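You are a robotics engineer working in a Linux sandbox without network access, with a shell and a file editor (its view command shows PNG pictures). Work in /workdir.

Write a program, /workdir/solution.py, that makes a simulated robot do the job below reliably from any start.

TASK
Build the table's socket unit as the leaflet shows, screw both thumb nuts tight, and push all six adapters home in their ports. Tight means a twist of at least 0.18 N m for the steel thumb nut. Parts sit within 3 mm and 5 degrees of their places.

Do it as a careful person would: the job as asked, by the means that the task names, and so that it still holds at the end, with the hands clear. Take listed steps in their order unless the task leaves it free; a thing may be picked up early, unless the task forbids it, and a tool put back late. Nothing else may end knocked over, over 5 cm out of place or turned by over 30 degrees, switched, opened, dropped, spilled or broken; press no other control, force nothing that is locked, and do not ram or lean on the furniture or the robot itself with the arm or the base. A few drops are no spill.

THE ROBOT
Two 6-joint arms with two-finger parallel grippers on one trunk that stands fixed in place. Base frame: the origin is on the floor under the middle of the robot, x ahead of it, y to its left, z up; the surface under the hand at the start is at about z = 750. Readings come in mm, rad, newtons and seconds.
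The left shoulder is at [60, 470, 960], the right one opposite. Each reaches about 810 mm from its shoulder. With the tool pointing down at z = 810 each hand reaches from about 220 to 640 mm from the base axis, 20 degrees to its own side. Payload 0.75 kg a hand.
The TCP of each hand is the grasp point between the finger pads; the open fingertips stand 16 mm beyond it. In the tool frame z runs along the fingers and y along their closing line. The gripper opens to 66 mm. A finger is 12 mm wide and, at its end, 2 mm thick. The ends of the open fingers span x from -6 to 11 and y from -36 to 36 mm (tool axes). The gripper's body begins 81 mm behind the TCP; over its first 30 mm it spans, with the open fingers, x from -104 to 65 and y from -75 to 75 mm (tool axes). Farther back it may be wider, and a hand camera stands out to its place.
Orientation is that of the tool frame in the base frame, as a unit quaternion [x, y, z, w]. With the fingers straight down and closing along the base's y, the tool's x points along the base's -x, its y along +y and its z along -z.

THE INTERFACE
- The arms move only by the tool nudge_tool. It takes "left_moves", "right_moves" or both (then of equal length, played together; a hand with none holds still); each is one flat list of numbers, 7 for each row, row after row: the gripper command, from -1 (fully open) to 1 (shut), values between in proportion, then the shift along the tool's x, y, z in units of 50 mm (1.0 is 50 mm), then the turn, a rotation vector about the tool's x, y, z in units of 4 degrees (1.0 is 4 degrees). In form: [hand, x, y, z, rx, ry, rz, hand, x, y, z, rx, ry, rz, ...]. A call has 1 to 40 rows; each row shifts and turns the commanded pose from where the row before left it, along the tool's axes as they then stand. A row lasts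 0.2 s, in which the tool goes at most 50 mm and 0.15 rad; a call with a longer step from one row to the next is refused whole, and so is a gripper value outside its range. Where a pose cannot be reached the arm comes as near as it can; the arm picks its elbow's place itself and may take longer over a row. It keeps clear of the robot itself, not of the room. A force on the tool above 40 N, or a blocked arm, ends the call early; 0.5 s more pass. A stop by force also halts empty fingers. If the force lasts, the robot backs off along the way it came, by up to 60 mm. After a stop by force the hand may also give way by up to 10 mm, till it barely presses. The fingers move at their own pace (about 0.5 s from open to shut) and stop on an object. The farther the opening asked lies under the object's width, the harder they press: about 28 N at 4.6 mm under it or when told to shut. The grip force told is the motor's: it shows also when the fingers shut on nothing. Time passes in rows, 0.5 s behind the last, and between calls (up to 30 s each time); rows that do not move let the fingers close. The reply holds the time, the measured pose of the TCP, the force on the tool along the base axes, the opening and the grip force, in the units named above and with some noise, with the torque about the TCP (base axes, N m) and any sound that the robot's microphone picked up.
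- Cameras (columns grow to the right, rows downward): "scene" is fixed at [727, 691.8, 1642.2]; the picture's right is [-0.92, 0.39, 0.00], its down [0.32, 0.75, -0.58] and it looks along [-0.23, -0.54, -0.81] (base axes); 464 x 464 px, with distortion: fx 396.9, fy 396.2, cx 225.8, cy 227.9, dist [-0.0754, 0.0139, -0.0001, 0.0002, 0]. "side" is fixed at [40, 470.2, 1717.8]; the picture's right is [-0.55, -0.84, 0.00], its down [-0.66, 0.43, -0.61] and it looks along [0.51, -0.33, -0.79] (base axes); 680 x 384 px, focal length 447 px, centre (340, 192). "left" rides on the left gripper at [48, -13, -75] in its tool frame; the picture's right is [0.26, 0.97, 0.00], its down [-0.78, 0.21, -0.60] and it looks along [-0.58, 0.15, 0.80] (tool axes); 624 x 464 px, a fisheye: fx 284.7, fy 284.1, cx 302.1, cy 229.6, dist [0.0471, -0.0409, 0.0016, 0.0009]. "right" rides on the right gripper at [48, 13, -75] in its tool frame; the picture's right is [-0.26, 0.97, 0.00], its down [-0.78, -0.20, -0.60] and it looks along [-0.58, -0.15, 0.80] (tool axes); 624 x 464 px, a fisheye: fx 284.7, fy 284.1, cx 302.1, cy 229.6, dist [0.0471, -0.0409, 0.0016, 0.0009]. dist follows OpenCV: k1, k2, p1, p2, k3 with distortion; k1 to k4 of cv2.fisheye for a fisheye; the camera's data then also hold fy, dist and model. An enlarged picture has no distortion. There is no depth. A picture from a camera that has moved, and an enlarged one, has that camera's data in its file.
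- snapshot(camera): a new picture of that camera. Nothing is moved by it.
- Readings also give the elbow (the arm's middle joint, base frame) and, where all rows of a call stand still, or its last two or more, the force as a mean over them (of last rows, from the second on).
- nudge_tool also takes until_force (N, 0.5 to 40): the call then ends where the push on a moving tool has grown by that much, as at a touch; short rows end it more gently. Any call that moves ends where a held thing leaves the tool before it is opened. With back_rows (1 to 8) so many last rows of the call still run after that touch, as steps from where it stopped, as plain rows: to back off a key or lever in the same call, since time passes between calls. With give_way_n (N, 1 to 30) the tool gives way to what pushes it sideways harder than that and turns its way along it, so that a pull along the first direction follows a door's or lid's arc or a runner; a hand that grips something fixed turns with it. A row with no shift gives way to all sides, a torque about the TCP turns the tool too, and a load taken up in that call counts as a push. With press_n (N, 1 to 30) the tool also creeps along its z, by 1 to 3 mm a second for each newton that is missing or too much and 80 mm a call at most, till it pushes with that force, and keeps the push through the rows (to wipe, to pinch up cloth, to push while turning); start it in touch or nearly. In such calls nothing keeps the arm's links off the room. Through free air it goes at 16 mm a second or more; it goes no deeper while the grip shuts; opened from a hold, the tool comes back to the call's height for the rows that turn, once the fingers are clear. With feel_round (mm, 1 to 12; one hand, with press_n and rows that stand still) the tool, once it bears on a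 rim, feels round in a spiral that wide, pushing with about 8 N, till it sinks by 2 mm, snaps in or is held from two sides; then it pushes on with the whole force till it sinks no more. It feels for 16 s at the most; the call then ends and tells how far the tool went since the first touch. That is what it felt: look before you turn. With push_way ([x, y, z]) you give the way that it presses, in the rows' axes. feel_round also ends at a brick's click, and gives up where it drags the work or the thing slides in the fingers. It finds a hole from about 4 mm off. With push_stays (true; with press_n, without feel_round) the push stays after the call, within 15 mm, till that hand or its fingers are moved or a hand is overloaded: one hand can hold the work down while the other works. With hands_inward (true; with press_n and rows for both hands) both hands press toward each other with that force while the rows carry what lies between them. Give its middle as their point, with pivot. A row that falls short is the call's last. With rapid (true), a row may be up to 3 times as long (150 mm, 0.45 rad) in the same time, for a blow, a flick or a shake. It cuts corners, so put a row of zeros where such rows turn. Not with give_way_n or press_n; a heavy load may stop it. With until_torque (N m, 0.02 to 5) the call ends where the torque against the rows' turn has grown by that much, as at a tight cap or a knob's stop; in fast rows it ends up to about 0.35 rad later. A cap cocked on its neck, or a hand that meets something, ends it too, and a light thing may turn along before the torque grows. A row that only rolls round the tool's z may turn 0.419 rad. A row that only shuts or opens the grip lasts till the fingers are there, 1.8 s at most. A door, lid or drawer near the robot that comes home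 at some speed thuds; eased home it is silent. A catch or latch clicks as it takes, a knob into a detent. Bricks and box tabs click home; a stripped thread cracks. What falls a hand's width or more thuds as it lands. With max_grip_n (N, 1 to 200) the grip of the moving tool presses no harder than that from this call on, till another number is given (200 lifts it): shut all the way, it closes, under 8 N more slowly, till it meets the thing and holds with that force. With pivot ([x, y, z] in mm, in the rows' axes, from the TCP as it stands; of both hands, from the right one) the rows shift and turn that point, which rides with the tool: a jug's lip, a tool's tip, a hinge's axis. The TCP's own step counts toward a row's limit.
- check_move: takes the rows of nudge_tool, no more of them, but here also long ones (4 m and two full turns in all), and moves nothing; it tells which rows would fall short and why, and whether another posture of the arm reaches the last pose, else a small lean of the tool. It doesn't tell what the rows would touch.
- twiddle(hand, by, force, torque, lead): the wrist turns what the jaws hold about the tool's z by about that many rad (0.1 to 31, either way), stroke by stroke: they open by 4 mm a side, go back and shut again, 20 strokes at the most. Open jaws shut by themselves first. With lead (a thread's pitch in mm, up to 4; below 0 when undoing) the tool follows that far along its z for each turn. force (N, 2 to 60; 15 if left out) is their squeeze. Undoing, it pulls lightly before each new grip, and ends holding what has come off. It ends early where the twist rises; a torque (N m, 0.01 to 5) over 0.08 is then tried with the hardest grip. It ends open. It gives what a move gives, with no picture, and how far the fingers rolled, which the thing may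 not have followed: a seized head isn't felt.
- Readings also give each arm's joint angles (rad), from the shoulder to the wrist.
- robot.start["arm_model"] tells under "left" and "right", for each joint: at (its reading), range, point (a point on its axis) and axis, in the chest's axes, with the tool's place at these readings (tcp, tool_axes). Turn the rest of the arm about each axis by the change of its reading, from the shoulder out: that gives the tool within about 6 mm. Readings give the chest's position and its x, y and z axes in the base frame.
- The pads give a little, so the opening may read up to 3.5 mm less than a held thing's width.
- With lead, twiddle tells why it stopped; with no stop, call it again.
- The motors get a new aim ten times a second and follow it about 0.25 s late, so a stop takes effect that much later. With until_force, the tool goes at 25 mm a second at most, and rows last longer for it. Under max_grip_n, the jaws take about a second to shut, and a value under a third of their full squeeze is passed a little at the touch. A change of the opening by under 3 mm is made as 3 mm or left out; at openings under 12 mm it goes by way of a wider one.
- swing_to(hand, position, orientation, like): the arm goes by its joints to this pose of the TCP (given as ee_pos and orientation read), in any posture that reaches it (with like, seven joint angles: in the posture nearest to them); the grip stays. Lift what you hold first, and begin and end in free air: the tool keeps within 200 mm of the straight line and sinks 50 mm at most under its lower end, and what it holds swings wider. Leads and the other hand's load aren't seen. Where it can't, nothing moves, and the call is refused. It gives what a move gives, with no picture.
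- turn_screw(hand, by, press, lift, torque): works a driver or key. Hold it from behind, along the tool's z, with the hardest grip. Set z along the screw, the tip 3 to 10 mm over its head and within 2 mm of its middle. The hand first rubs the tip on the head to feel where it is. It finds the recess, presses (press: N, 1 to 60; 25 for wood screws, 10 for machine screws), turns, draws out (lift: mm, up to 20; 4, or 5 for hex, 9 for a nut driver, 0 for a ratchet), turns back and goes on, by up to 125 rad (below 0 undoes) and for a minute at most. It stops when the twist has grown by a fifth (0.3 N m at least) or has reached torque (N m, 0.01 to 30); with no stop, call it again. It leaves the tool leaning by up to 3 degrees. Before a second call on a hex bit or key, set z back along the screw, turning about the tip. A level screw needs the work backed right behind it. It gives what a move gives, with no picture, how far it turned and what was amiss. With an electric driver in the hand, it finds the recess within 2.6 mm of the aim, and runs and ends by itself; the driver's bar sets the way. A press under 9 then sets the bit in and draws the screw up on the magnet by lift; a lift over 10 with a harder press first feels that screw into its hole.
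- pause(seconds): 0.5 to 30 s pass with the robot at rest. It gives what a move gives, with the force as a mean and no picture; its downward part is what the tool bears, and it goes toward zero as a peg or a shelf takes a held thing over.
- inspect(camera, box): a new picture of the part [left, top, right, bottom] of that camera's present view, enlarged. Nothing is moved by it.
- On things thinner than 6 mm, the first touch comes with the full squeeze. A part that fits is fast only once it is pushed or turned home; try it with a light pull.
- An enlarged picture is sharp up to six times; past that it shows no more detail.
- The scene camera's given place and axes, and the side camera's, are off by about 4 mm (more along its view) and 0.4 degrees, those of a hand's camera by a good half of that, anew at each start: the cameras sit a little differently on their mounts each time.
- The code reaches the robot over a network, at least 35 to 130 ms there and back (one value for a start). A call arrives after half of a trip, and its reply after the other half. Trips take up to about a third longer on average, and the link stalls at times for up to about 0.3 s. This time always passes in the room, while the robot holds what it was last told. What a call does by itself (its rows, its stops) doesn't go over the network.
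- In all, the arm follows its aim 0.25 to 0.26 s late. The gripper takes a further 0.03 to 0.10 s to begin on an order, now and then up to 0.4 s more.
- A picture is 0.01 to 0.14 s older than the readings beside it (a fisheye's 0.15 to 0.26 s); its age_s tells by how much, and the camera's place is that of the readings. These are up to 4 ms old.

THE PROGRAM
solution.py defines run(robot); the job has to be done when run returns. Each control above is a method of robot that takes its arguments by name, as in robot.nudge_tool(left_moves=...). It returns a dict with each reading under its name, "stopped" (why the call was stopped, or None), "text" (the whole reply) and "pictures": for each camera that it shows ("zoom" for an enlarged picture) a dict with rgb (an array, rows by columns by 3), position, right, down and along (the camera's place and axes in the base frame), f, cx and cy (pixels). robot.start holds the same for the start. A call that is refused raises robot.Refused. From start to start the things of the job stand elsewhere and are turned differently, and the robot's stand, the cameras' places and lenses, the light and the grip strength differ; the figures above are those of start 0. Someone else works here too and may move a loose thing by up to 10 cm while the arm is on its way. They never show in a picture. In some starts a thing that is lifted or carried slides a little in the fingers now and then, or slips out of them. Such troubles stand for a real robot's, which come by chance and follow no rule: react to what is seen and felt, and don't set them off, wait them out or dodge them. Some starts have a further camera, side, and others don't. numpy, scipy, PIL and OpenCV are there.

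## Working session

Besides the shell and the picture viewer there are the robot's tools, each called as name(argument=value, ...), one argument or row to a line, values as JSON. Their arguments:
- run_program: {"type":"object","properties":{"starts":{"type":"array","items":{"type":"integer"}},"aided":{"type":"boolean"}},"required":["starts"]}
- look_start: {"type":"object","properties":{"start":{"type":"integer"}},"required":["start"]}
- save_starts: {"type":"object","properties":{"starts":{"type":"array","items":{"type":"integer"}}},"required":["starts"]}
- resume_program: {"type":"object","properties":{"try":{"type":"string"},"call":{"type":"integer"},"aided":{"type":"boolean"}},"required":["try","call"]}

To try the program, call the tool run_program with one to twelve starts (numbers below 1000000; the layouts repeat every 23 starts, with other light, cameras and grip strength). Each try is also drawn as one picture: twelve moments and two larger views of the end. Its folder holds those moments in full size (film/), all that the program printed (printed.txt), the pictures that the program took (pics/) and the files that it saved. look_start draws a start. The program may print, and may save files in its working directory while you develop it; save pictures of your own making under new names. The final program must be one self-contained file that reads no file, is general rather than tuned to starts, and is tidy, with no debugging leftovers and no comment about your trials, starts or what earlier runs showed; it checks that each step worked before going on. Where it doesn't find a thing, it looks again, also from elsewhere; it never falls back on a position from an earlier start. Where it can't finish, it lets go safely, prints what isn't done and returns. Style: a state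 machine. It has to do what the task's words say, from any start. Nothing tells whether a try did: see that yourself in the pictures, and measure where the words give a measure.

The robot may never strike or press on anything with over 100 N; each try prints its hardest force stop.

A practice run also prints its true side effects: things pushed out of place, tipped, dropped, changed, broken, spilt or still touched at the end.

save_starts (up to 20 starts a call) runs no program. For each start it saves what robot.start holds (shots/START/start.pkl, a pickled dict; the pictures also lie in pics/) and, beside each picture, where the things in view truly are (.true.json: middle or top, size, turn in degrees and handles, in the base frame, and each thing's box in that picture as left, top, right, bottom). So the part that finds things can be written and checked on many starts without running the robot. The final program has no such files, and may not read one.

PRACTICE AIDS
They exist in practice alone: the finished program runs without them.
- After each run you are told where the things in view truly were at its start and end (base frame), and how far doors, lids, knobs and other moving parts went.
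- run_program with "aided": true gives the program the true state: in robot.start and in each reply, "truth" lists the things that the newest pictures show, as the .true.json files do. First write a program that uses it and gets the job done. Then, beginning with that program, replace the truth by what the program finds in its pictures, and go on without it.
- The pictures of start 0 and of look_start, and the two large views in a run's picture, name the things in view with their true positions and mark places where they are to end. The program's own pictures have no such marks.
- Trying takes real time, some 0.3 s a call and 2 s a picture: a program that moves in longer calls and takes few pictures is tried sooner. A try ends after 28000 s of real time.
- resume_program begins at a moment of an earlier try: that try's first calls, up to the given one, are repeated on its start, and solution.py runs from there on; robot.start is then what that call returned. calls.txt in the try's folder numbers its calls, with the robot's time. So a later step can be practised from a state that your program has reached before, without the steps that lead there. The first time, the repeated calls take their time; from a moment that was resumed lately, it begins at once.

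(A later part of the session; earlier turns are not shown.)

```bash
cd /workdir; cat src/00_head.py src/10_geometry.py src/20_shapes.py
```

```text
"""Builds the table socket unit."""
import itertools
from collections import namedtuple

import cv2
import numpy as np
from numpy.lib.stride_tricks import sliding_window_view
from scipy.optimize import least_squares
from scipy.spatial import ConvexHull
from scipy.spatial.transform import Rotation
# ---------------------------------------------------------------- geometry

X, Y, Z = np.eye(3)
rad = np.radians


def rot(vector):
    return cv2.Rodrigues(np.asarray(vector, float))[0]


def rotvec(matrix):
    return Rotation.from_matrix(matrix[:3, :3]).as_rotvec()


def frame(rotation=None, origin=(0, 0, 0)):
    pose = np.eye(4)
    if rotation is not None:
        pose[:3, :3] = rotation
    pose[:3, 3] = origin
    return pose


def shift(x=0.0, y=0.0, z=0.0):
    return frame(None, (x, y, z))


def turn(axis, angle):
    return frame(rot(np.asarray(axis) * angle))


def inverse(pose):
    return frame(pose[:3, :3].T, -pose[:3, :3].T @ pose[:3, 3])


def apply(pose, points):
    return np.asarray(points, float) @ pose[:3, :3].T + pose[:3, 3]


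def moved(pose, step):
    """The pose carried along a step given in the outer axes."""
    return shift(*step) @ pose


def unit(vector):
    return vector / (np.linalg.norm(vector, axis=-1, keepdims=True) + 1e-12)


def norm(vector):
    return float(np.linalg.norm(vector))


def wrap(angle):
    return (angle + np.pi) % (2 * np.pi) - np.pi


def heading(vector):
    return np.arctan2(vector[1], vector[0])


def toward(point, eye, z):
    """Where the way from a point to an eye has the height z."""
    return point + (eye - point) * (z - point[2]) / (eye[2] - point[2])


def angle_between(a, b):
    return float(np.arccos(np.clip(unit(a) @ unit(b), -1, 1)))


def small_move(twist):
    """The pose change for six numbers: a rotation vector, then a shift."""
    return frame(rot(twist[:3]), twist[3:])


def twist_of(pose):
    return np.r_[rotvec(pose), pose[:3, 3]]


def adjoint(pose):
    """Carries twists from the pose's own axes into the outer ones."""
    rotation, (x, y, z) = pose[:3, :3], pose[:3, 3]
    out = np.zeros((6, 6))
    out[:3, :3] = out[3:, 3:] = rotation
    out[3:, :3] = np.array([[0, -z, y], [z, 0, -x], [-y, x, 0]]) @ rotation
    return out


def spread(pose, degrees, mm):
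    """Covariance, in the outer axes, of an error about and along a pose's own axes."""
    columns = adjoint(pose) * np.r_[rad(degrees) * np.ones(3), mm * np.ones(3)]
    return columns @ columns.T


def carried(pose, covariance):
    columns = adjoint(pose)
    return columns @ covariance @ columns.T


def between(a, b, part):
    """The pose that lies this part of the way from a to b."""
    step = inverse(a) @ b
    return a @ frame(rot(rotvec(step) * part), step[:3, 3] * part)


def box_corners(low, high):
    return np.array(list(itertools.product(*zip(low, high))), float)


def hull_planes(points, margin=0.0):
    """Rows (normal, offset) of the convex hull; inside, normal . x + offset < 0."""
    planes = np.unique(np.round(ConvexHull(points).equations, 5), axis=0)
    planes[:, 3] -= margin
    return planes


def box_planes(low, high):
    return np.r_[np.c_[-np.eye(3), low], np.c_[np.eye(3), -np.asarray(high, float)]]


def planes_in(pose, planes):
    return planes @ inverse(pose)


def box_solids(boxes, margin=0.0):
    """The planes round boxes that are given as (pose, low corner, high corner)."""
    return [planes_in(pose, box_planes(np.subtract(low, margin), np.add(high, margin))) for pose, low, high in boxes]
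# ---------------------------------------------------------------- shapes of the things

HUES = {"red": 358, "orange": 24, "yellow": 48, "green": 128, "blue": 218}
TINTS = ["any", "dark", "light", *HUES]
WAYS = np.array([(np.cos(angle), np.sin(angle)) for angle in np.arange(16) * np.pi / 8])


class Shape:
    """A thing as the cameras see it: points along its edges, and the solids that hide them."""

    def __init__(self, spacing):
        self.spacing = spacing
        self.solids = []
        self.boxes = []
        self._rows, self._corners = [], []

    def _add(self, point, along, face_a, face_b, radius, flat, tint):
        self._rows.append(np.r_[point, unit(along), face_a, face_b, radius, flat, TINTS.index(tint)])

    def edge(self, a, b, face_a, face_b, tint="any", radius=0.0, flat=False, trim=0.0):
        """An edge between two faces. A flat one is the border of a mark: face_b points out of it."""
        a, b = np.array(a, float), np.array(b, float)
        a, b = a + trim * unit(b - a), b - trim * unit(b - a)
        count = max(2, round(norm(b - a) / self.spacing))
        for k in range(count):
            self._add(a + (b - a) * (k + 0.5) / count, b - a, face_a, face_b, radius, flat, tint)

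    def mark(self, x, y, half_x, half_y, z, tint="any", trim=0.3):
        """A rectangle on a face that looks up."""
        for side in (-1, 1):
            self.edge((x - half_x, y + side * half_y, z), (x + half_x, y + side * half_y, z),
                      Z, side * Y, tint, flat=True, trim=trim)
            self.edge((x + side * half_x, y - half_y, z), (x + side * half_x, y + half_y, z),
                      Z, side * X, tint, flat=True, trim=trim)

    def ring(self, x, y, z, radius, tint="any", count=12, face=Z, flat=True):
        for angle in np.arange(count) * 2 * np.pi / count:
            out = np.array([np.cos(angle), np.sin(angle), 0])
            self._add(np.array([x, y, z]) + radius * out, np.cross(Z, out), face, out, 0, flat, tint)

    def rod(self, x, y, z0, z1, radius, tint="any", solid=True):
        """The two outlines of an upright cylinder."""
        for side in (-1, 1):
            self.edge((x, y, z0), (x, y, z1), 0 * Z, 0 * Z, tint, radius=side * radius)
        if solid:
            self.solid((x - 0.7 * radius, y - 0.7 * radius, z0), (x + 0.7 * radius, y + 0.7 * radius, z1))

    def band(self, width, depth, z0, z1, radius, tint):
        """A stripe round an upright box of that tint."""
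        x, y = width / 2, depth / 2
        for (z, out), side in itertools.product(((z0, Z), (z1, -Z)), (-1, 1)):
            self.edge((radius - x, side * y, z), (x - radius, side * y, z), side * Y, out, tint, flat=True)
            self.edge((side * x, radius - y, z), (side * x, y - radius, z), side * X, out, tint, flat=True)

    def solid(self, low, high):
        self.solids.append(box_planes(np.add(low, 0.05), np.subtract(high, 0.05)))

    def block(self, low, high, tint="any", radius=0.0, foot=True):
        """A box whose edges are rounded by radius."""
        limits = np.array([np.add(low, radius), np.subtract(high, radius)], float)
        for along in range(3):
            first, second = (along + 1) % 3, (along + 2) % 3
            for i, j in itertools.product((0, 1), repeat=2):
                face_a, face_b = np.eye(3)[first] * (2 * i - 1), np.eye(3)[second] * (2 * j - 1)
                if foot or min(face_a[2], face_b[2]) >= 0:
                    ends = limits.copy()
                    ends[:, first], ends[:, second] = limits[i, first], limits[j, second]
                    self.edge(ends[0], ends[1], face_a, face_b, tint, radius, trim=0.5)
        for signs in itertools.product((-1, 1), (-1, 1), (-1, 1) if foot else (1,)):
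            if radius > 2:
                middle = np.where(np.array(signs) < 0, *limits)
                self._corners.append(np.r_[middle, signs, radius, TINTS.index(tint)])
        self.solid(np.add(low, 0.45 * radius), np.subtract(high, 0.45 * radius))
        self.boxes.append((np.array(low, float), np.array(high, float)))

    def done(self):
        rows = np.array(self._rows)
        self.points, self.along = rows[:, 0:3], rows[:, 3:6]
        self.face_a, self.face_b = rows[:, 6:9], rows[:, 9:12]
        self.radius, self.flat, self.tint = rows[:, 12], rows[:, 13] > 0, rows[:, 14].astype(int)
        self.corners = np.reshape(self._corners, (-1, 8))
        return self

    def _round_corners(self, eye):
        view = unit(eye - self.corners[:, :3])[:, None]
        first = unit(np.cross(view, (0.3, 0.5, 0.8)))
        out = WAYS[:, :1] * first + WAYS[:, 1:] * np.cross(view, first)
        corner, way = np.nonzero((out * self.corners[:, None, 3:6] > 0).all(2))
        out, rows = out[corner, way], self.corners[corner]
        return (rows[:, :3] + rows[:, 6:7] * out, np.cross(view[corner, 0], out), out, rows[:, 7].astype(int),
                np.zeros(len(rows), bool))

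    def seen_from(self, eye):
        """The edges that face an eye: points, their ways, outward ways, tints, and which are creases."""
        view = unit(eye - self.points)
        a, b = (self.face_a * view).sum(1), (self.face_b * view).sum(1)
        rod = ~self.face_a.any(1)
        crease = (a > 0) & (b > 0) & ~self.flat
        keep = np.where(self.flat, a > 0.12, np.maximum(a, b) > 0.03) | rod
        keep &= ~(crease & (self.radius > 1.0))
        out = np.cross(self.along, view)
        keep &= np.arange(len(keep)) * 0.618 % 1 < 1.15 * np.linalg.norm(out, axis=1)
        out = unit(out)
        lean = np.where(self.flat[:, None], self.face_b, self.face_a + self.face_b)
        out *= np.where(rod, np.sign(self.radius), np.sign((out * lean).sum(1)))[:, None]
        offset = np.where(crease[:, None], unit(lean), out)
        points = self.points + offset * np.abs(self.radius)[:, None]
        rows = points[keep], self.along[keep], out[keep], self.tint[keep], crease[keep]
        return tuple(map(np.concatenate, zip(rows, self._round_corners(eye)))) if len(self.corners) else rows


def hidden(eye, points, solids):
    """Which points have one of the convex solids between them and the eye."""
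    out = np.zeros(len(points), bool)
    for planes in solids:
        at_point = points @ planes[:, :3].T + planes[:, 3]
        slope = (planes[:, :3] @ eye + planes[:, 3]) - at_point
        crossing = -at_point / np.where(np.abs(slope) < 1e-9, 1e-9, slope)
        enter = np.where(slope < 0, crossing, 0).max(1)
        leave = np.where(slope < 0, 1, crossing).min(1)
        out |= np.maximum(enter, 0) < np.minimum(leave, 1)
    return out


# The housing's axes: origin on the table under its middle, x toward the orange bay, z up.
BAYS = {"black": -110.7, "white": -70.8, "red": -21.9, "blue": 18.0, "green": 48.9, "yellow": 79.8,
        "orange": 110.7}
MODULE_WIDTH = {colour: 45.0 if colour in ("white", "red") else 27.0 for colour in BAYS}
BAY_FLOOR, RIM, STUD_X, COLLAR_TOP, ROOF_TOP, STUD_TOP = 8.0, 25.1, 142.9, 37.5, 42.5, 59.6
LABEL_Y, LABEL_Z = -38.15, 3.6


def housing_shape(bays=True):
    shape = Shape(4.0)
    shape.block((-162.4, -44.8, 0), (162.4, 44.8, 3.3), foot=False)
    shape.block((-153.5, -26.15, 3.3), (153.5, 26.15, RIM), foot=False)
    for colour, x in BAYS.items():
        half = MODULE_WIDTH[colour] / 2
        if bays:
            shape.mark(x, 0, half + 0.7, 23.25, RIM)
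        if colour != "black":
            shape.mark(x, LABEL_Y, half - 1.93, 5.1, LABEL_Z, "light" if colour == "white" else colour)
    for x in (-STUD_X, STUD_X):
        shape.rod(x, 0, RIM + 1, COLLAR_TOP, 7.0)
        shape.rod(x, 0, COLLAR_TOP + 4, STUD_TOP - 1, 3.0)
        shape.ring(x, 0, COLLAR_TOP, 7.0)
    return shape.done()


# A module's axes: origin in the middle of its foot, x along the row of bays.
MODULE_DEPTH, SHOULDER, MODULE_TOP, HEAD_DEPTH = 45.0, 30.0, 42.0, 39.0
PORTS = {"blue": (6.9, 3.5), "green": (8.3, 3.4), "yellow": (7.2, 5.0)}
PIN_X = 9.5


def tint_of(colour):
    return colour if colour in HUES else "any"


def module_shape(colour):
    shape, x, y = Shape(1.5), MODULE_WIDTH[colour] / 2, MODULE_DEPTH / 2
    shape.block((-x, -y, 0), (x, y, SHOULDER), tint_of(colour), 1.8)
    shape.block((2 - x, -HEAD_DEPTH / 2, SHOULDER - 2), (x - 2, HEAD_DEPTH / 2, MODULE_TOP), tint_of(colour), 1.8, False)
    if colour in PORTS:
        shape.mark(0, 0, *PORTS[colour], MODULE_TOP)
    elif colour == "orange":
        shape.ring(0, 0, MODULE_TOP, 2.25, "dark")
    elif colour == "black":
        shape.ring(0, 0, MODULE_TOP + 0.3, 9.1, count=24)
        shape.ring(0, 0, MODULE_TOP + 2.2, 6.9, "red", 24)
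    else:
        for side in (-1, 1):
            shape.ring(side * PIN_X, 0, MODULE_TOP, 2.9, "dark", 16)
    return shape.done()


# A plug's axes: origin in the middle of the face that meets the module, z up its body.
Plug = namedtuple("Plug", "width depth height tip")
PLUGS = {"white": Plug(36, 22, 42, 19), "red": Plug(36, 22, 42, 19), "blue": Plug(18, 9, 40, 9),
         "green": Plug(21, 11, 50, 9), "yellow": Plug(19, 17, 40, 13), "orange": Plug(16, 12, 36, 14)}
CHARGERS = ("white", "red")


def plug_shape(colour):
    shape, (width, depth, height, tip) = Shape(1.3), PLUGS[colour]
    shape.block((-width / 2, -depth / 2, 0), (width / 2, depth / 2, height), tint_of(colour), 3.0)
    shape.band(width + 0.3, depth + 0.3, 0.74 * height - 0.85, 0.74 * height + 0.85, 3.0, tint_of(colour))
    if colour in CHARGERS:
        for side in (-1, 1):
            shape.rod(side * PIN_X, 0, 2.5 - tip, -1, 1.9)
    return shape.done()


# A thumb nut's axes: origin in the middle of its hub's underside, z up through the head.
NUT_RADIUS, NUT_HEIGHT, HUB_RADIUS, HUB_HEIGHT, BORE = 13.0, 16.0, 7.8, 4.5, 3.2


def nut_shape():
    shape = Shape(1.2)
    shape.rod(0, 0, HUB_HEIGHT + 1.5, NUT_HEIGHT - 1.5, NUT_RADIUS - 0.2)
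    shape.rod(0, 0, 0.5, HUB_HEIGHT - 0.5, HUB_RADIUS)
    shape.ring(0, 0, NUT_HEIGHT, BORE, "dark", 28)
    shape.ring(0, 0, NUT_HEIGHT - 0.5, NUT_RADIUS - 0.6, count=36, flat=False)
    shape.ring(0, 0, HUB_HEIGHT + 0.5, NUT_RADIUS - 0.6, count=36, face=-Z, flat=False)
    shape.ring(0, 0, 0, HUB_RADIUS, count=20, face=-Z, flat=False)
    shape.boxes.append((np.array([-12.0, -12.0, 0.0]), np.array([12.0, 12.0, NUT_HEIGHT])))
    return shape.done()


# The hood's axes: like the housing's, with the origin at the level of its lower edges.
HOOD_X, HOOD_Y, HOOD_TOP, HOOD_ROOF, HOOD_RIM = 156.6, 29.5, 20.7, 4.5, 9.0


def hood_shape():
    shape = Shape(3.0)
    shape.block((-HOOD_X, -HOOD_Y, HOOD_TOP - HOOD_ROOF), (HOOD_X, HOOD_Y, HOOD_TOP), foot=False)
    for side in (-1, 1):
        shape.edge((-HOOD_X, side * HOOD_Y, 0), (HOOD_X, side * HOOD_Y, 0), side * Y, -Z, "dark")
        shape.ring(side * STUD_X, 0, HOOD_TOP, 4.0, count=16)
    for colour, x in BAYS.items():
        shape.mark(x, 0, MODULE_WIDTH[colour] / 2 - 1, HEAD_DEPTH / 2 + 1, HOOD_TOP)
    shape.solids = []
    shape.solid((-HOOD_X, -HOOD_Y, 0), (HOOD_X, HOOD_Y, HOOD_TOP))
    shape.boxes = [(np.array([-HOOD_X, -HOOD_Y, 0]), np.array([HOOD_X, HOOD_Y, HOOD_TOP]))]
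    return shape.done()


# One finger in the tool's axes, its y counted outward from half the opening.
FINGER_PIECES = [
    [(x, y, z) for xs, ys, z in (((-4.5, 5.5), (0, 2), 16), ((-20, 19), (4.5, 20), -39))
     for x in xs for y in ys],
    [(x, y, z) for xs, ys, z in (((-20, 19), (4.5, 20), -39), ((-24, 28), (5.5, 23), -50),
                                 ((-25, 29), (6, 23), -60), ((-19, 19), (7, 23), -81))
     for x in xs for y in ys]]
FINGER_SOLIDS = [hull_planes(np.array(piece) * (1, side, 1), 1.5) for side in (-1, 1) for piece in FINGER_PIECES]


def finger_solids(opening):
    sides = (-1, -1, 1, 1)
    fingers = [planes_in(shift(y=side * opening / 2), planes) for side, planes in zip(sides, FINGER_SOLIDS)]
    return fingers + [box_planes((-28, -75, -105), (28, 75, -79))]
```

```bash
cd /workdir; cat src/30_vision.py src/35_search.py
```

```text
# ---------------------------------------------------------------- pictures and edge fitting

class Picture:
    """One picture with its lens. Colours are scaled so that the table top is about (1, 1, 1)."""

    def __init__(self, data, table_colour=None):
        self.f, self.fy = data["f"], data.get("fy", data["f"])
        self.centre = np.array([data["cx"], data["cy"]], float)
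        self.lens, self.dist = data.get("model"), data.get("dist")
        axes = np.c_[data["right"], data["down"], data["along"]]
        self.told_pose = frame(Rotation.from_matrix(axes).as_matrix(), data["position"])
        self.pose = self.told_pose
        self.doubt = spread(self.pose, 0.4, 5.0)
        self.blockers = []
        rgb = np.asarray(data["rgb"], np.float32)
        self.table_colour = self._grey(rgb) if table_colour is None else table_colour
        self.rgb = cv2.GaussianBlur(rgb, (0, 0), 0.6) / self.table_colour
        self.size = np.array(rgb.shape[1::-1])

    @staticmethod
    def _grey(rgb):
        pixels = rgb[::4, ::4].reshape(-1, 3)
        top = pixels.max(1)
        pixels = pixels[(top - pixels.min(1) < 0.22 * top) & (top > 0.55 * np.percentile(top, 97))]
        return np.median(pixels, axis=0).astype(np.float32) if len(pixels) > 50 else np.float32([140] * 3)

    def project(self, points):
        """Pixels of points given in the camera's axes."""
        xy, z = points[..., :2], points[..., 2:]
        if self.lens == "fisheye":
            radius = np.linalg.norm(xy, axis=-1, keepdims=True) + 1e-9
            angle = np.arctan2(radius, z)
            flat = xy / radius * angle * np.polyval([*self.dist[::-1], 1], angle ** 2)
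        else:
            flat = xy / np.maximum(z, 1e-3)
            if self.lens:
                flat = flat * np.polyval([*self.dist[1::-1], 1], np.minimum((flat ** 2).sum(-1, keepdims=True), 1))
        return self.centre + flat * (self.f, self.fy)

    def pixels(self, points):
        return self.project(apply(inverse(self.pose), points))

    def rays(self, pixels):
        """Directions of pixels, in the room's axes."""
        flat = (np.asarray(pixels, float) - self.centre) / (self.f, self.fy)
        bent = np.linalg.norm(flat, axis=-1, keepdims=True) + 1e-9
        true = bent
        if self.lens:
            terms = [*(self.dist[::-1] if self.lens == "fisheye" else self.dist[1::-1]), 1]
            for _ in range(8):
                true = bent / np.polyval(terms, true ** 2)
        angle = true if self.lens == "fisheye" else np.arctan(true)
        return np.concatenate([flat / bent * np.sin(angle), np.cos(angle)], -1) @ self.pose[:3, :3].T

    def on_level(self, pixels, z):
        """Where pixels meet the level z."""
        rays, eye = self.rays(pixels), self.pose[:3, 3]
        return eye + rays * (z - eye[2]) / np.minimum(rays[..., 2:], -0.02)

    def inside(self, pixels, margin=3):
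        ok = ((pixels > margin) & (pixels < self.size - 1 - margin)).all(-1)
        if self.lens == "fisheye":
            ok &= np.linalg.norm(pixels - self.centre, axis=-1) < 1.07 * self.f
        return ok

    def shows(self, points, solids=()):
        """Which points of the room lie in the picture with nothing known before them."""
        local = apply(inverse(self.pose), points)
        return ((local[:, 2] > 5) & self.inside(self.project(local))
                & ~hidden(np.zeros(3), local, self.blockers) & ~hidden(self.pose[:3, 3], points, solids))

    def colours(self, pixels):
        grid = np.asarray(pixels, np.float32)
        flat = grid.reshape(-1, grid.shape[-2], 2)
        return cv2.remap(self.rgb, flat, None, cv2.INTER_LINEAR,
                         borderMode=cv2.BORDER_REPLICATE).reshape(*grid.shape[:-1], 3)


def hue_and_depth(rgb):
    """Hue in degrees, and how deep the colour is (0 for grey)."""
    shape = rgb.shape[:-1]
    hsv = cv2.cvtColor(np.ascontiguousarray(rgb, np.float32).reshape(1, -1, 3), cv2.COLOR_RGB2HSV)[0]
    return hsv[:, 0].reshape(shape), (hsv[:, 1] * hsv[:, 2] / (hsv[:, 2] + 0.08)).reshape(shape)


def likeness(hue, depth, colour):
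    """From 0 to 1: how well a hue and depth fit one of the parts' colours."""
    width = 14 if colour in ("red", "orange", "yellow") else 32
    off = np.abs((hue - HUES[colour] + 180) % 360 - 180)
    return np.clip((width - off) / (0.35 * width), 0, 1) * np.clip((depth - 0.14) / 0.14, 0, 1)


def edge_candidates(picture, pixels, normals, tints, creases, window, count=4):
    """Steps in colour along each normal: their offsets in pixels, and their strengths from 0 to 1."""
    step = 0.5 if window < 6 else 1.0
    reach = np.arange(-window - 3, window + 3.01, step)
    line = pixels[:, None] + reach[None, :, None] * normals[:, None]
    side = normals[:, None, ::-1] * (1.3, -1.3)
    profile = (picture.colours(line - side) + picture.colours(line) + picture.colours(line + side)) / 3
    near, far = round(1 / step), round(2 / step)
    size = profile.shape[1] - 2 * far
    middle, before, after = (profile[:, k:k + size] for k in (far, 0, 2 * far))
    change = np.linalg.norm(profile[:, far + near:far + near + size] - profile[:, far - near:far - near + size], axis=2)
    contrast = change / (0.035 + 0.06 * middle.mean(2))
    strength = contrast ** 2 / (1 + contrast ** 2)
    hue, depth = hue_and_depth(profile)
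    for index in np.unique(tints):
        rows, tint = tints == index, TINTS[index]
        if tint in HUES:
            like = likeness(hue[rows], depth[rows], tint)
            inner, outer = like[:, :size], like[:, 2 * far:]
            strength[rows] *= 0.02 + inner * np.where(creases[rows, None], 0.7 * outer, 1 - 0.65 * outer)
        elif tint != "any":
            rises = after[rows].sum(2) > before[rows].sum(2)
            strength[rows] *= np.where(creases[rows, None] | (rises == (tint == "dark")), 1, 0.1)
    left, mid, right = change[:, :-2], change[:, 1:-1], change[:, 2:]
    strength = np.where((mid > left) & (mid >= right), strength[:, 1:-1], 0)
    offsets = reach[far + 1:-far - 1] + 0.5 * step * (left - right) / np.minimum(left - 2 * mid + right, -1e-6)
    best = np.argsort(-strength, axis=1)[:, :count]
    return np.take_along_axis(offsets, best, 1), np.take_along_axis(strength, best, 1)


Fit = namedtuple("Fit", "pose doubt support count evidence")
Fit.__doc__ = """A fitted pose and its covariance, the share of the edges in view that were found,
their number, and the information that the picture alone gives."""
EDGE_NOISE = 1.5


def fit_shape(picture, shape, pose, doubt, solids=(), tries=40, widest=45.0):
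    """Moves a shape from a guessed pose in the room till its edges lie on the picture's.

    doubt is the covariance of the guess against the camera; solids may hide parts of the shape."""
    to_camera = inverse(picture.pose)
    first = local = to_camera @ pose
    columns = np.linalg.cholesky(carried(to_camera, doubt) + np.diag([1e-12] * 3 + [1e-8] * 3))
    blockers = picture.blockers + [planes_in(to_camera, planes) for planes in solids]
    random = np.random.default_rng(0)
    z, window = np.zeros(6), None
    for stage in range(6):
        eye = inverse(local)[:3, 3]
        points, along, out, tints, creases = shape.seen_from(eye)
        spots = apply(local, points)
        pixels = picture.project(spots)
        keep = (spots[:, 2] > 5) & picture.inside(pixels)
        keep[keep] = ~hidden(eye, points[keep], shape.solids)
        keep[keep] = ~hidden(np.zeros(3), spots[keep], blockers)
        if keep.sum() < 8:
            return Fit(pose, doubt, 0.0, 0, np.zeros((6, 6)))
        spots, pixels, tints, creases = spots[keep], pixels[keep], tints[keep], creases[keep]
        slope = np.stack([picture.project(spots + 0.01 * axis) - pixels for axis in (X, Y, Z)], -1) / 0.01
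        way, outward = (np.einsum("nij,nj->ni", slope, v[keep] @ local[:3, :3].T) for v in (along, out))
        normals = unit(way[:, ::-1] * (1, -1))
        normals *= np.where((normals * outward).sum(1) < 0, -1, 1)[:, None]
        pull = np.einsum("ni,nij->nj", normals, slope)
        plain = np.c_[np.cross(spots, pull), pull]
        rows = plain @ columns
        if window is None:
            window = float(np.clip(2.2 * np.percentile(np.linalg.norm(rows, axis=1), 70), 3.0, widest))
        offsets, strengths = edge_candidates(picture, pixels, normals, tints, creases, window)
        starts = np.zeros((1, 6))
        if window > 5 and stage < 2:
            scale = 1.0 if stage == 0 else window / (2.2 * np.percentile(np.linalg.norm(rows, axis=1), 70))
            starts = np.r_[starts, random.normal(size=(tries, 6)) * min(scale, 1.0)]
        step, weights = settle_edges(rows, offsets, strengths, z, starts, window)
        z = z + step
        local = small_move(columns @ z) @ first
        if window <= 3.0 and stage > 0 and np.abs(rows @ step).max() < 1.0:
            break
        window = max(3.0, window / 2.5)
    information = (rows.T * weights) @ rows / EDGE_NOISE ** 2
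    left = columns @ np.linalg.inv(information + np.eye(6)) @ columns.T
    back = adjoint(to_camera)
    evidence = back.T @ ((plain.T * weights) @ plain) @ back / EDGE_NOISE ** 2
    return Fit(picture.pose @ local, carried(picture.pose, left), float(weights.mean()), len(weights), evidence)


def settle_edges(rows, offsets, strengths, z, starts, window):
    """From several starts, the step that lays most edge points on candidates, and each point's weight."""
    steps = starts.copy()
    products = (rows[:, :, None] * rows[:, None, :]).reshape(len(rows), 36)
    blur = max(window / 3.5, 0.8)
    last = max(window / 12, 0.8)
    while True:
        for _ in range(4):
            miss = offsets[None] - (steps @ rows.T)[:, :, None]
            near = strengths[None] * np.exp(-0.5 * np.minimum((miss / blur) ** 2, 30))
            total = near.sum(2)
            weights = total / (total + 0.15)
            mean_miss = (near * miss).sum(2) / (total + 1e-9)
            noise = max(EDGE_NOISE, 1.5 * blur) ** 2
            normal = (weights @ products).reshape(-1, 6, 6) / noise + np.eye(6)
            pull = (weights * mean_miss) @ rows / noise - (z + steps)
            steps = steps + np.linalg.solve(normal, pull[:, :, None])[:, :, 0]
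        scores = np.log1p(np.minimum(total, 1) / 0.3).sum(1) - 1.0 * ((z + steps) ** 2).sum(1)
        order = np.argsort(-scores)
        if blur <= last:
            return steps[order[0]], np.minimum(weights[order[0]] * 1.15, 1)
        steps = steps[order[:max(3, len(order) // 3)]]
        blur = max(blur / 1.8, last)


def colour_blobs(picture, colour, least=6):
    """Patches of one of the parts' colours: (middle pixel, area, pixels) for each."""
    if not hasattr(picture, "hues"):
        picture.hues = hue_and_depth(picture.rgb)
    mask = (likeness(*picture.hues, colour) > 0.6).astype(np.uint8)
    count, labels, stats, middles = cv2.connectedComponentsWithStats(mask, connectivity=4)
    blobs = []
    for k in range(1, count):
        left, top, width, height, area = stats[k]
        if area >= least:
            rows, cols = np.nonzero(labels[top:top + height, left:left + width] == k)
            blobs.append((middles[k], area, np.c_[cols + left, rows + top]))
    return blobs


def label_rows(picture, table_z):
    """Guesses of the housing's pose from rows of coloured patches that are spaced like its labels."""
    patches = {}
    for colour in HUES:
        spots = [picture.on_level(middle, table_z + LABEL_Z) for middle, _, _ in colour_blobs(picture, colour)]
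        patches[colour] = np.array([s[:2] for s in spots if 250 < s[0] < 850 and abs(s[1]) < 500]).reshape(-1, 2)
    guesses = []
    for one, two in itertools.combinations(sorted(HUES, key=BAYS.get), 2):
        for a, b in itertools.product(patches[one], patches[two]):
            way = (b - a) / (BAYS[two] - BAYS[one])
            if not 0.75 < norm(way) < 1.3:
                continue
            misses = [np.linalg.norm(spots - (a + way * (BAYS[colour] - BAYS[one])), axis=1).min(initial=99)
                      for colour, spots in patches.items()]
            score = sum(max(0.0, 1 - miss / 9) for miss in misses)
            if score > 2.3:
                origin = (a + b) / 2 - unit(way) * (BAYS[one] + BAYS[two]) / 2
                pose = shift(*origin, table_z) @ turn(Z, heading(way)) @ shift(y=-LABEL_Y)
                guesses.append((score, pose))
    kept = []
    for _, pose in sorted(guesses, key=lambda guess: -guess[0]):
        if all(norm(pose[:2, 3] - other[:2, 3]) > 15 for other in kept):
            kept.append(pose)
    return kept[:3]
# ---------------------------------------------------------------- searching a picture for a shape

UNSEEN = 0.3


class Overhead:
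    """A square of one level of the room, as a picture shows it, redrawn from straight above."""

    def __init__(self, picture, centre, half, step, solids=()):
        self.picture, self.centre, self.step = picture, np.asarray(centre, float), step
        self.half = int(np.ceil(half / step))
        xs = np.arange(-self.half, self.half + 1) * step
        self.points = self.centre + np.stack(np.broadcast_arrays(xs[None], xs[:, None], 0.0), -1)
        blur = 0.4 * step * picture.f / norm(self.centre - picture.pose[:3, 3])
        source = cv2.GaussianBlur(picture.rgb, (0, 0), blur) if blur > 0.7 else picture.rgb
        self.rgb = cv2.remap(source, picture.pixels(self.points).astype(np.float32), None, cv2.INTER_LINEAR,
                             borderMode=cv2.BORDER_REPLICATE)
        self.seen = self.shown(solids)
        self._edges, self._responses = None, {}

    def shown(self, solids):
        """Which cells the picture shows, with none of the solids before them."""
        coarse, nearest = self.points[1::3, 1::3], np.arange(len(self.points)) // 3
        seen = self.picture.shows(coarse.reshape(-1, 3), solids).reshape(coarse.shape[:2])
        return seen.take(nearest, 0, mode="clip").take(nearest, 1, mode="clip")

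    def cells(self, points):
        """Columns and rows at which points of the room appear."""
        eye = self.picture.pose[:3, 3]
        flat = eye + (points - eye) * (self.centre[2] - eye[2]) / (points[..., 2:] - eye[2])
        return (flat - self.centre)[..., :2] / self.step + self.half

    @staticmethod
    def _beside(image, way):
        carry = np.float32([[1, 0, -way[0]], [0, 1, -way[1]]])
        return cv2.warpAffine(image, carry, image.shape[1::-1], borderMode=cv2.BORDER_REPLICATE)

    def edges(self):
        """For each of the ways, how much each cell looks like an edge across it."""
        if self._edges is None:
            dx, dy = (cv2.Sobel(self.rgb, cv2.CV_32F, *order, ksize=3) / 4 for order in ((1, 0), (0, 1)))
            xx, xy, yy = (dx * dx).sum(2), (dx * dy).sum(2), (dy * dy).sum(2)
            contrast = (xx + yy) / (0.035 + 0.06 * self.rgb.mean(2)) ** 2
            across = [(c * c * xx + 2 * c * s * xy + s * s * yy) / (xx + yy + 1e-9) for c, s in WAYS[:8]]
            self._edges = [(contrast / (1 + contrast) * share ** 4).astype(np.float32) for share in across]
        return self._edges * 2

    def response(self, tint, crease):
        """Like edges, for the edges of a thing of this tint."""
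        if (tint, crease) not in self._responses:
            like = likeness(*hue_and_depth(self.rgb), tint) if tint in HUES else self.rgb.mean(2)
            maps = []
            for way, edge in zip(WAYS, self.edges()):
                inner, outer = self._beside(like, -1.5 * way), self._beside(like, 1.5 * way)
                if tint in HUES:
                    edge = edge * inner * (0.7 * outer if crease else 1 - 0.65 * outer)
                elif tint != "any" and not crease:
                    edge = edge * np.where((outer > inner) == (tint == "dark"), 1, 0.1)
                edge = edge.astype(np.float32)
                edge = np.maximum(edge, 0.8 * cv2.dilate(edge, np.ones((3, 3), np.uint8)))
                maps.append(np.where(self.seen, edge, np.float32(UNSEEN)))
            self._responses[tint, crease] = np.array(maps)
        return self._responses[tint, crease]

    def search(self, shape, poses, reach, most=5):
        """Slides a shape from each of the poses by up to reach; returns the best scores, each with its pose."""
        eye, span = self.picture.pose[:3, 3], int(reach / self.step)
        found = []
        for pose in poses:
            own_eye = apply(inverse(pose), eye)
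            rows = shape.seen_from(own_eye)
            every = max(1, len(rows[0]) // 130)
            points, along, out, tints, creases = (row[::every] for row in rows)
            spots = apply(pose, points)
            cells = self.cells(spots)
            way, outward = (self.cells(spots + 0.1 * v @ pose[:3, :3].T) - cells for v in (along, out))
            normals = way[:, ::-1] * (1, -1)
            normals *= np.where((normals * outward).sum(1) < 0, -1, 1)[:, None]
            ways = (normals @ WAYS.T).argmax(1)
            cols, lines = np.round(cells).astype(int).T - span
            keep = (np.minimum(cols, lines) >= 0) & (np.maximum(cols, lines) <= 2 * (self.half - span))
            keep &= ~hidden(own_eye, points, shape.solids)
            if keep.sum() < 12:
                continue
            scores = np.zeros((2 * span + 1,) * 2, np.float32)
            for tint, crease in set(zip(tints[keep], creases[keep])):
                these = keep & (tints == tint) & (creases == crease)
                windows = sliding_window_view(self.response(TINTS[tint], crease), scores.shape, (1, 2))
                scores += windows[ways[these], lines[these], cols[these]].sum(0)
            line, col = np.unravel_index(scores.argmax(), scores.shape)
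            scale = (spots[:, 2].mean() - eye[2]) / (self.centre[2] - eye[2])
            step = np.array([col - span, line - span, 0]) * self.step * scale
            found.append((float(scores.max() / keep.sum()), moved(pose, step)))
        best = []
        for score, pose in sorted(found, key=lambda entry: -entry[0]):
            if len(best) < most and all(norm(rotvec(inverse(pose) @ other)) > rad(13)
                                        or norm(pose[:3, 3] - other[:3, 3]) > 6 * self.step for _, other in best):
                best.append((score, pose))
        return best
```

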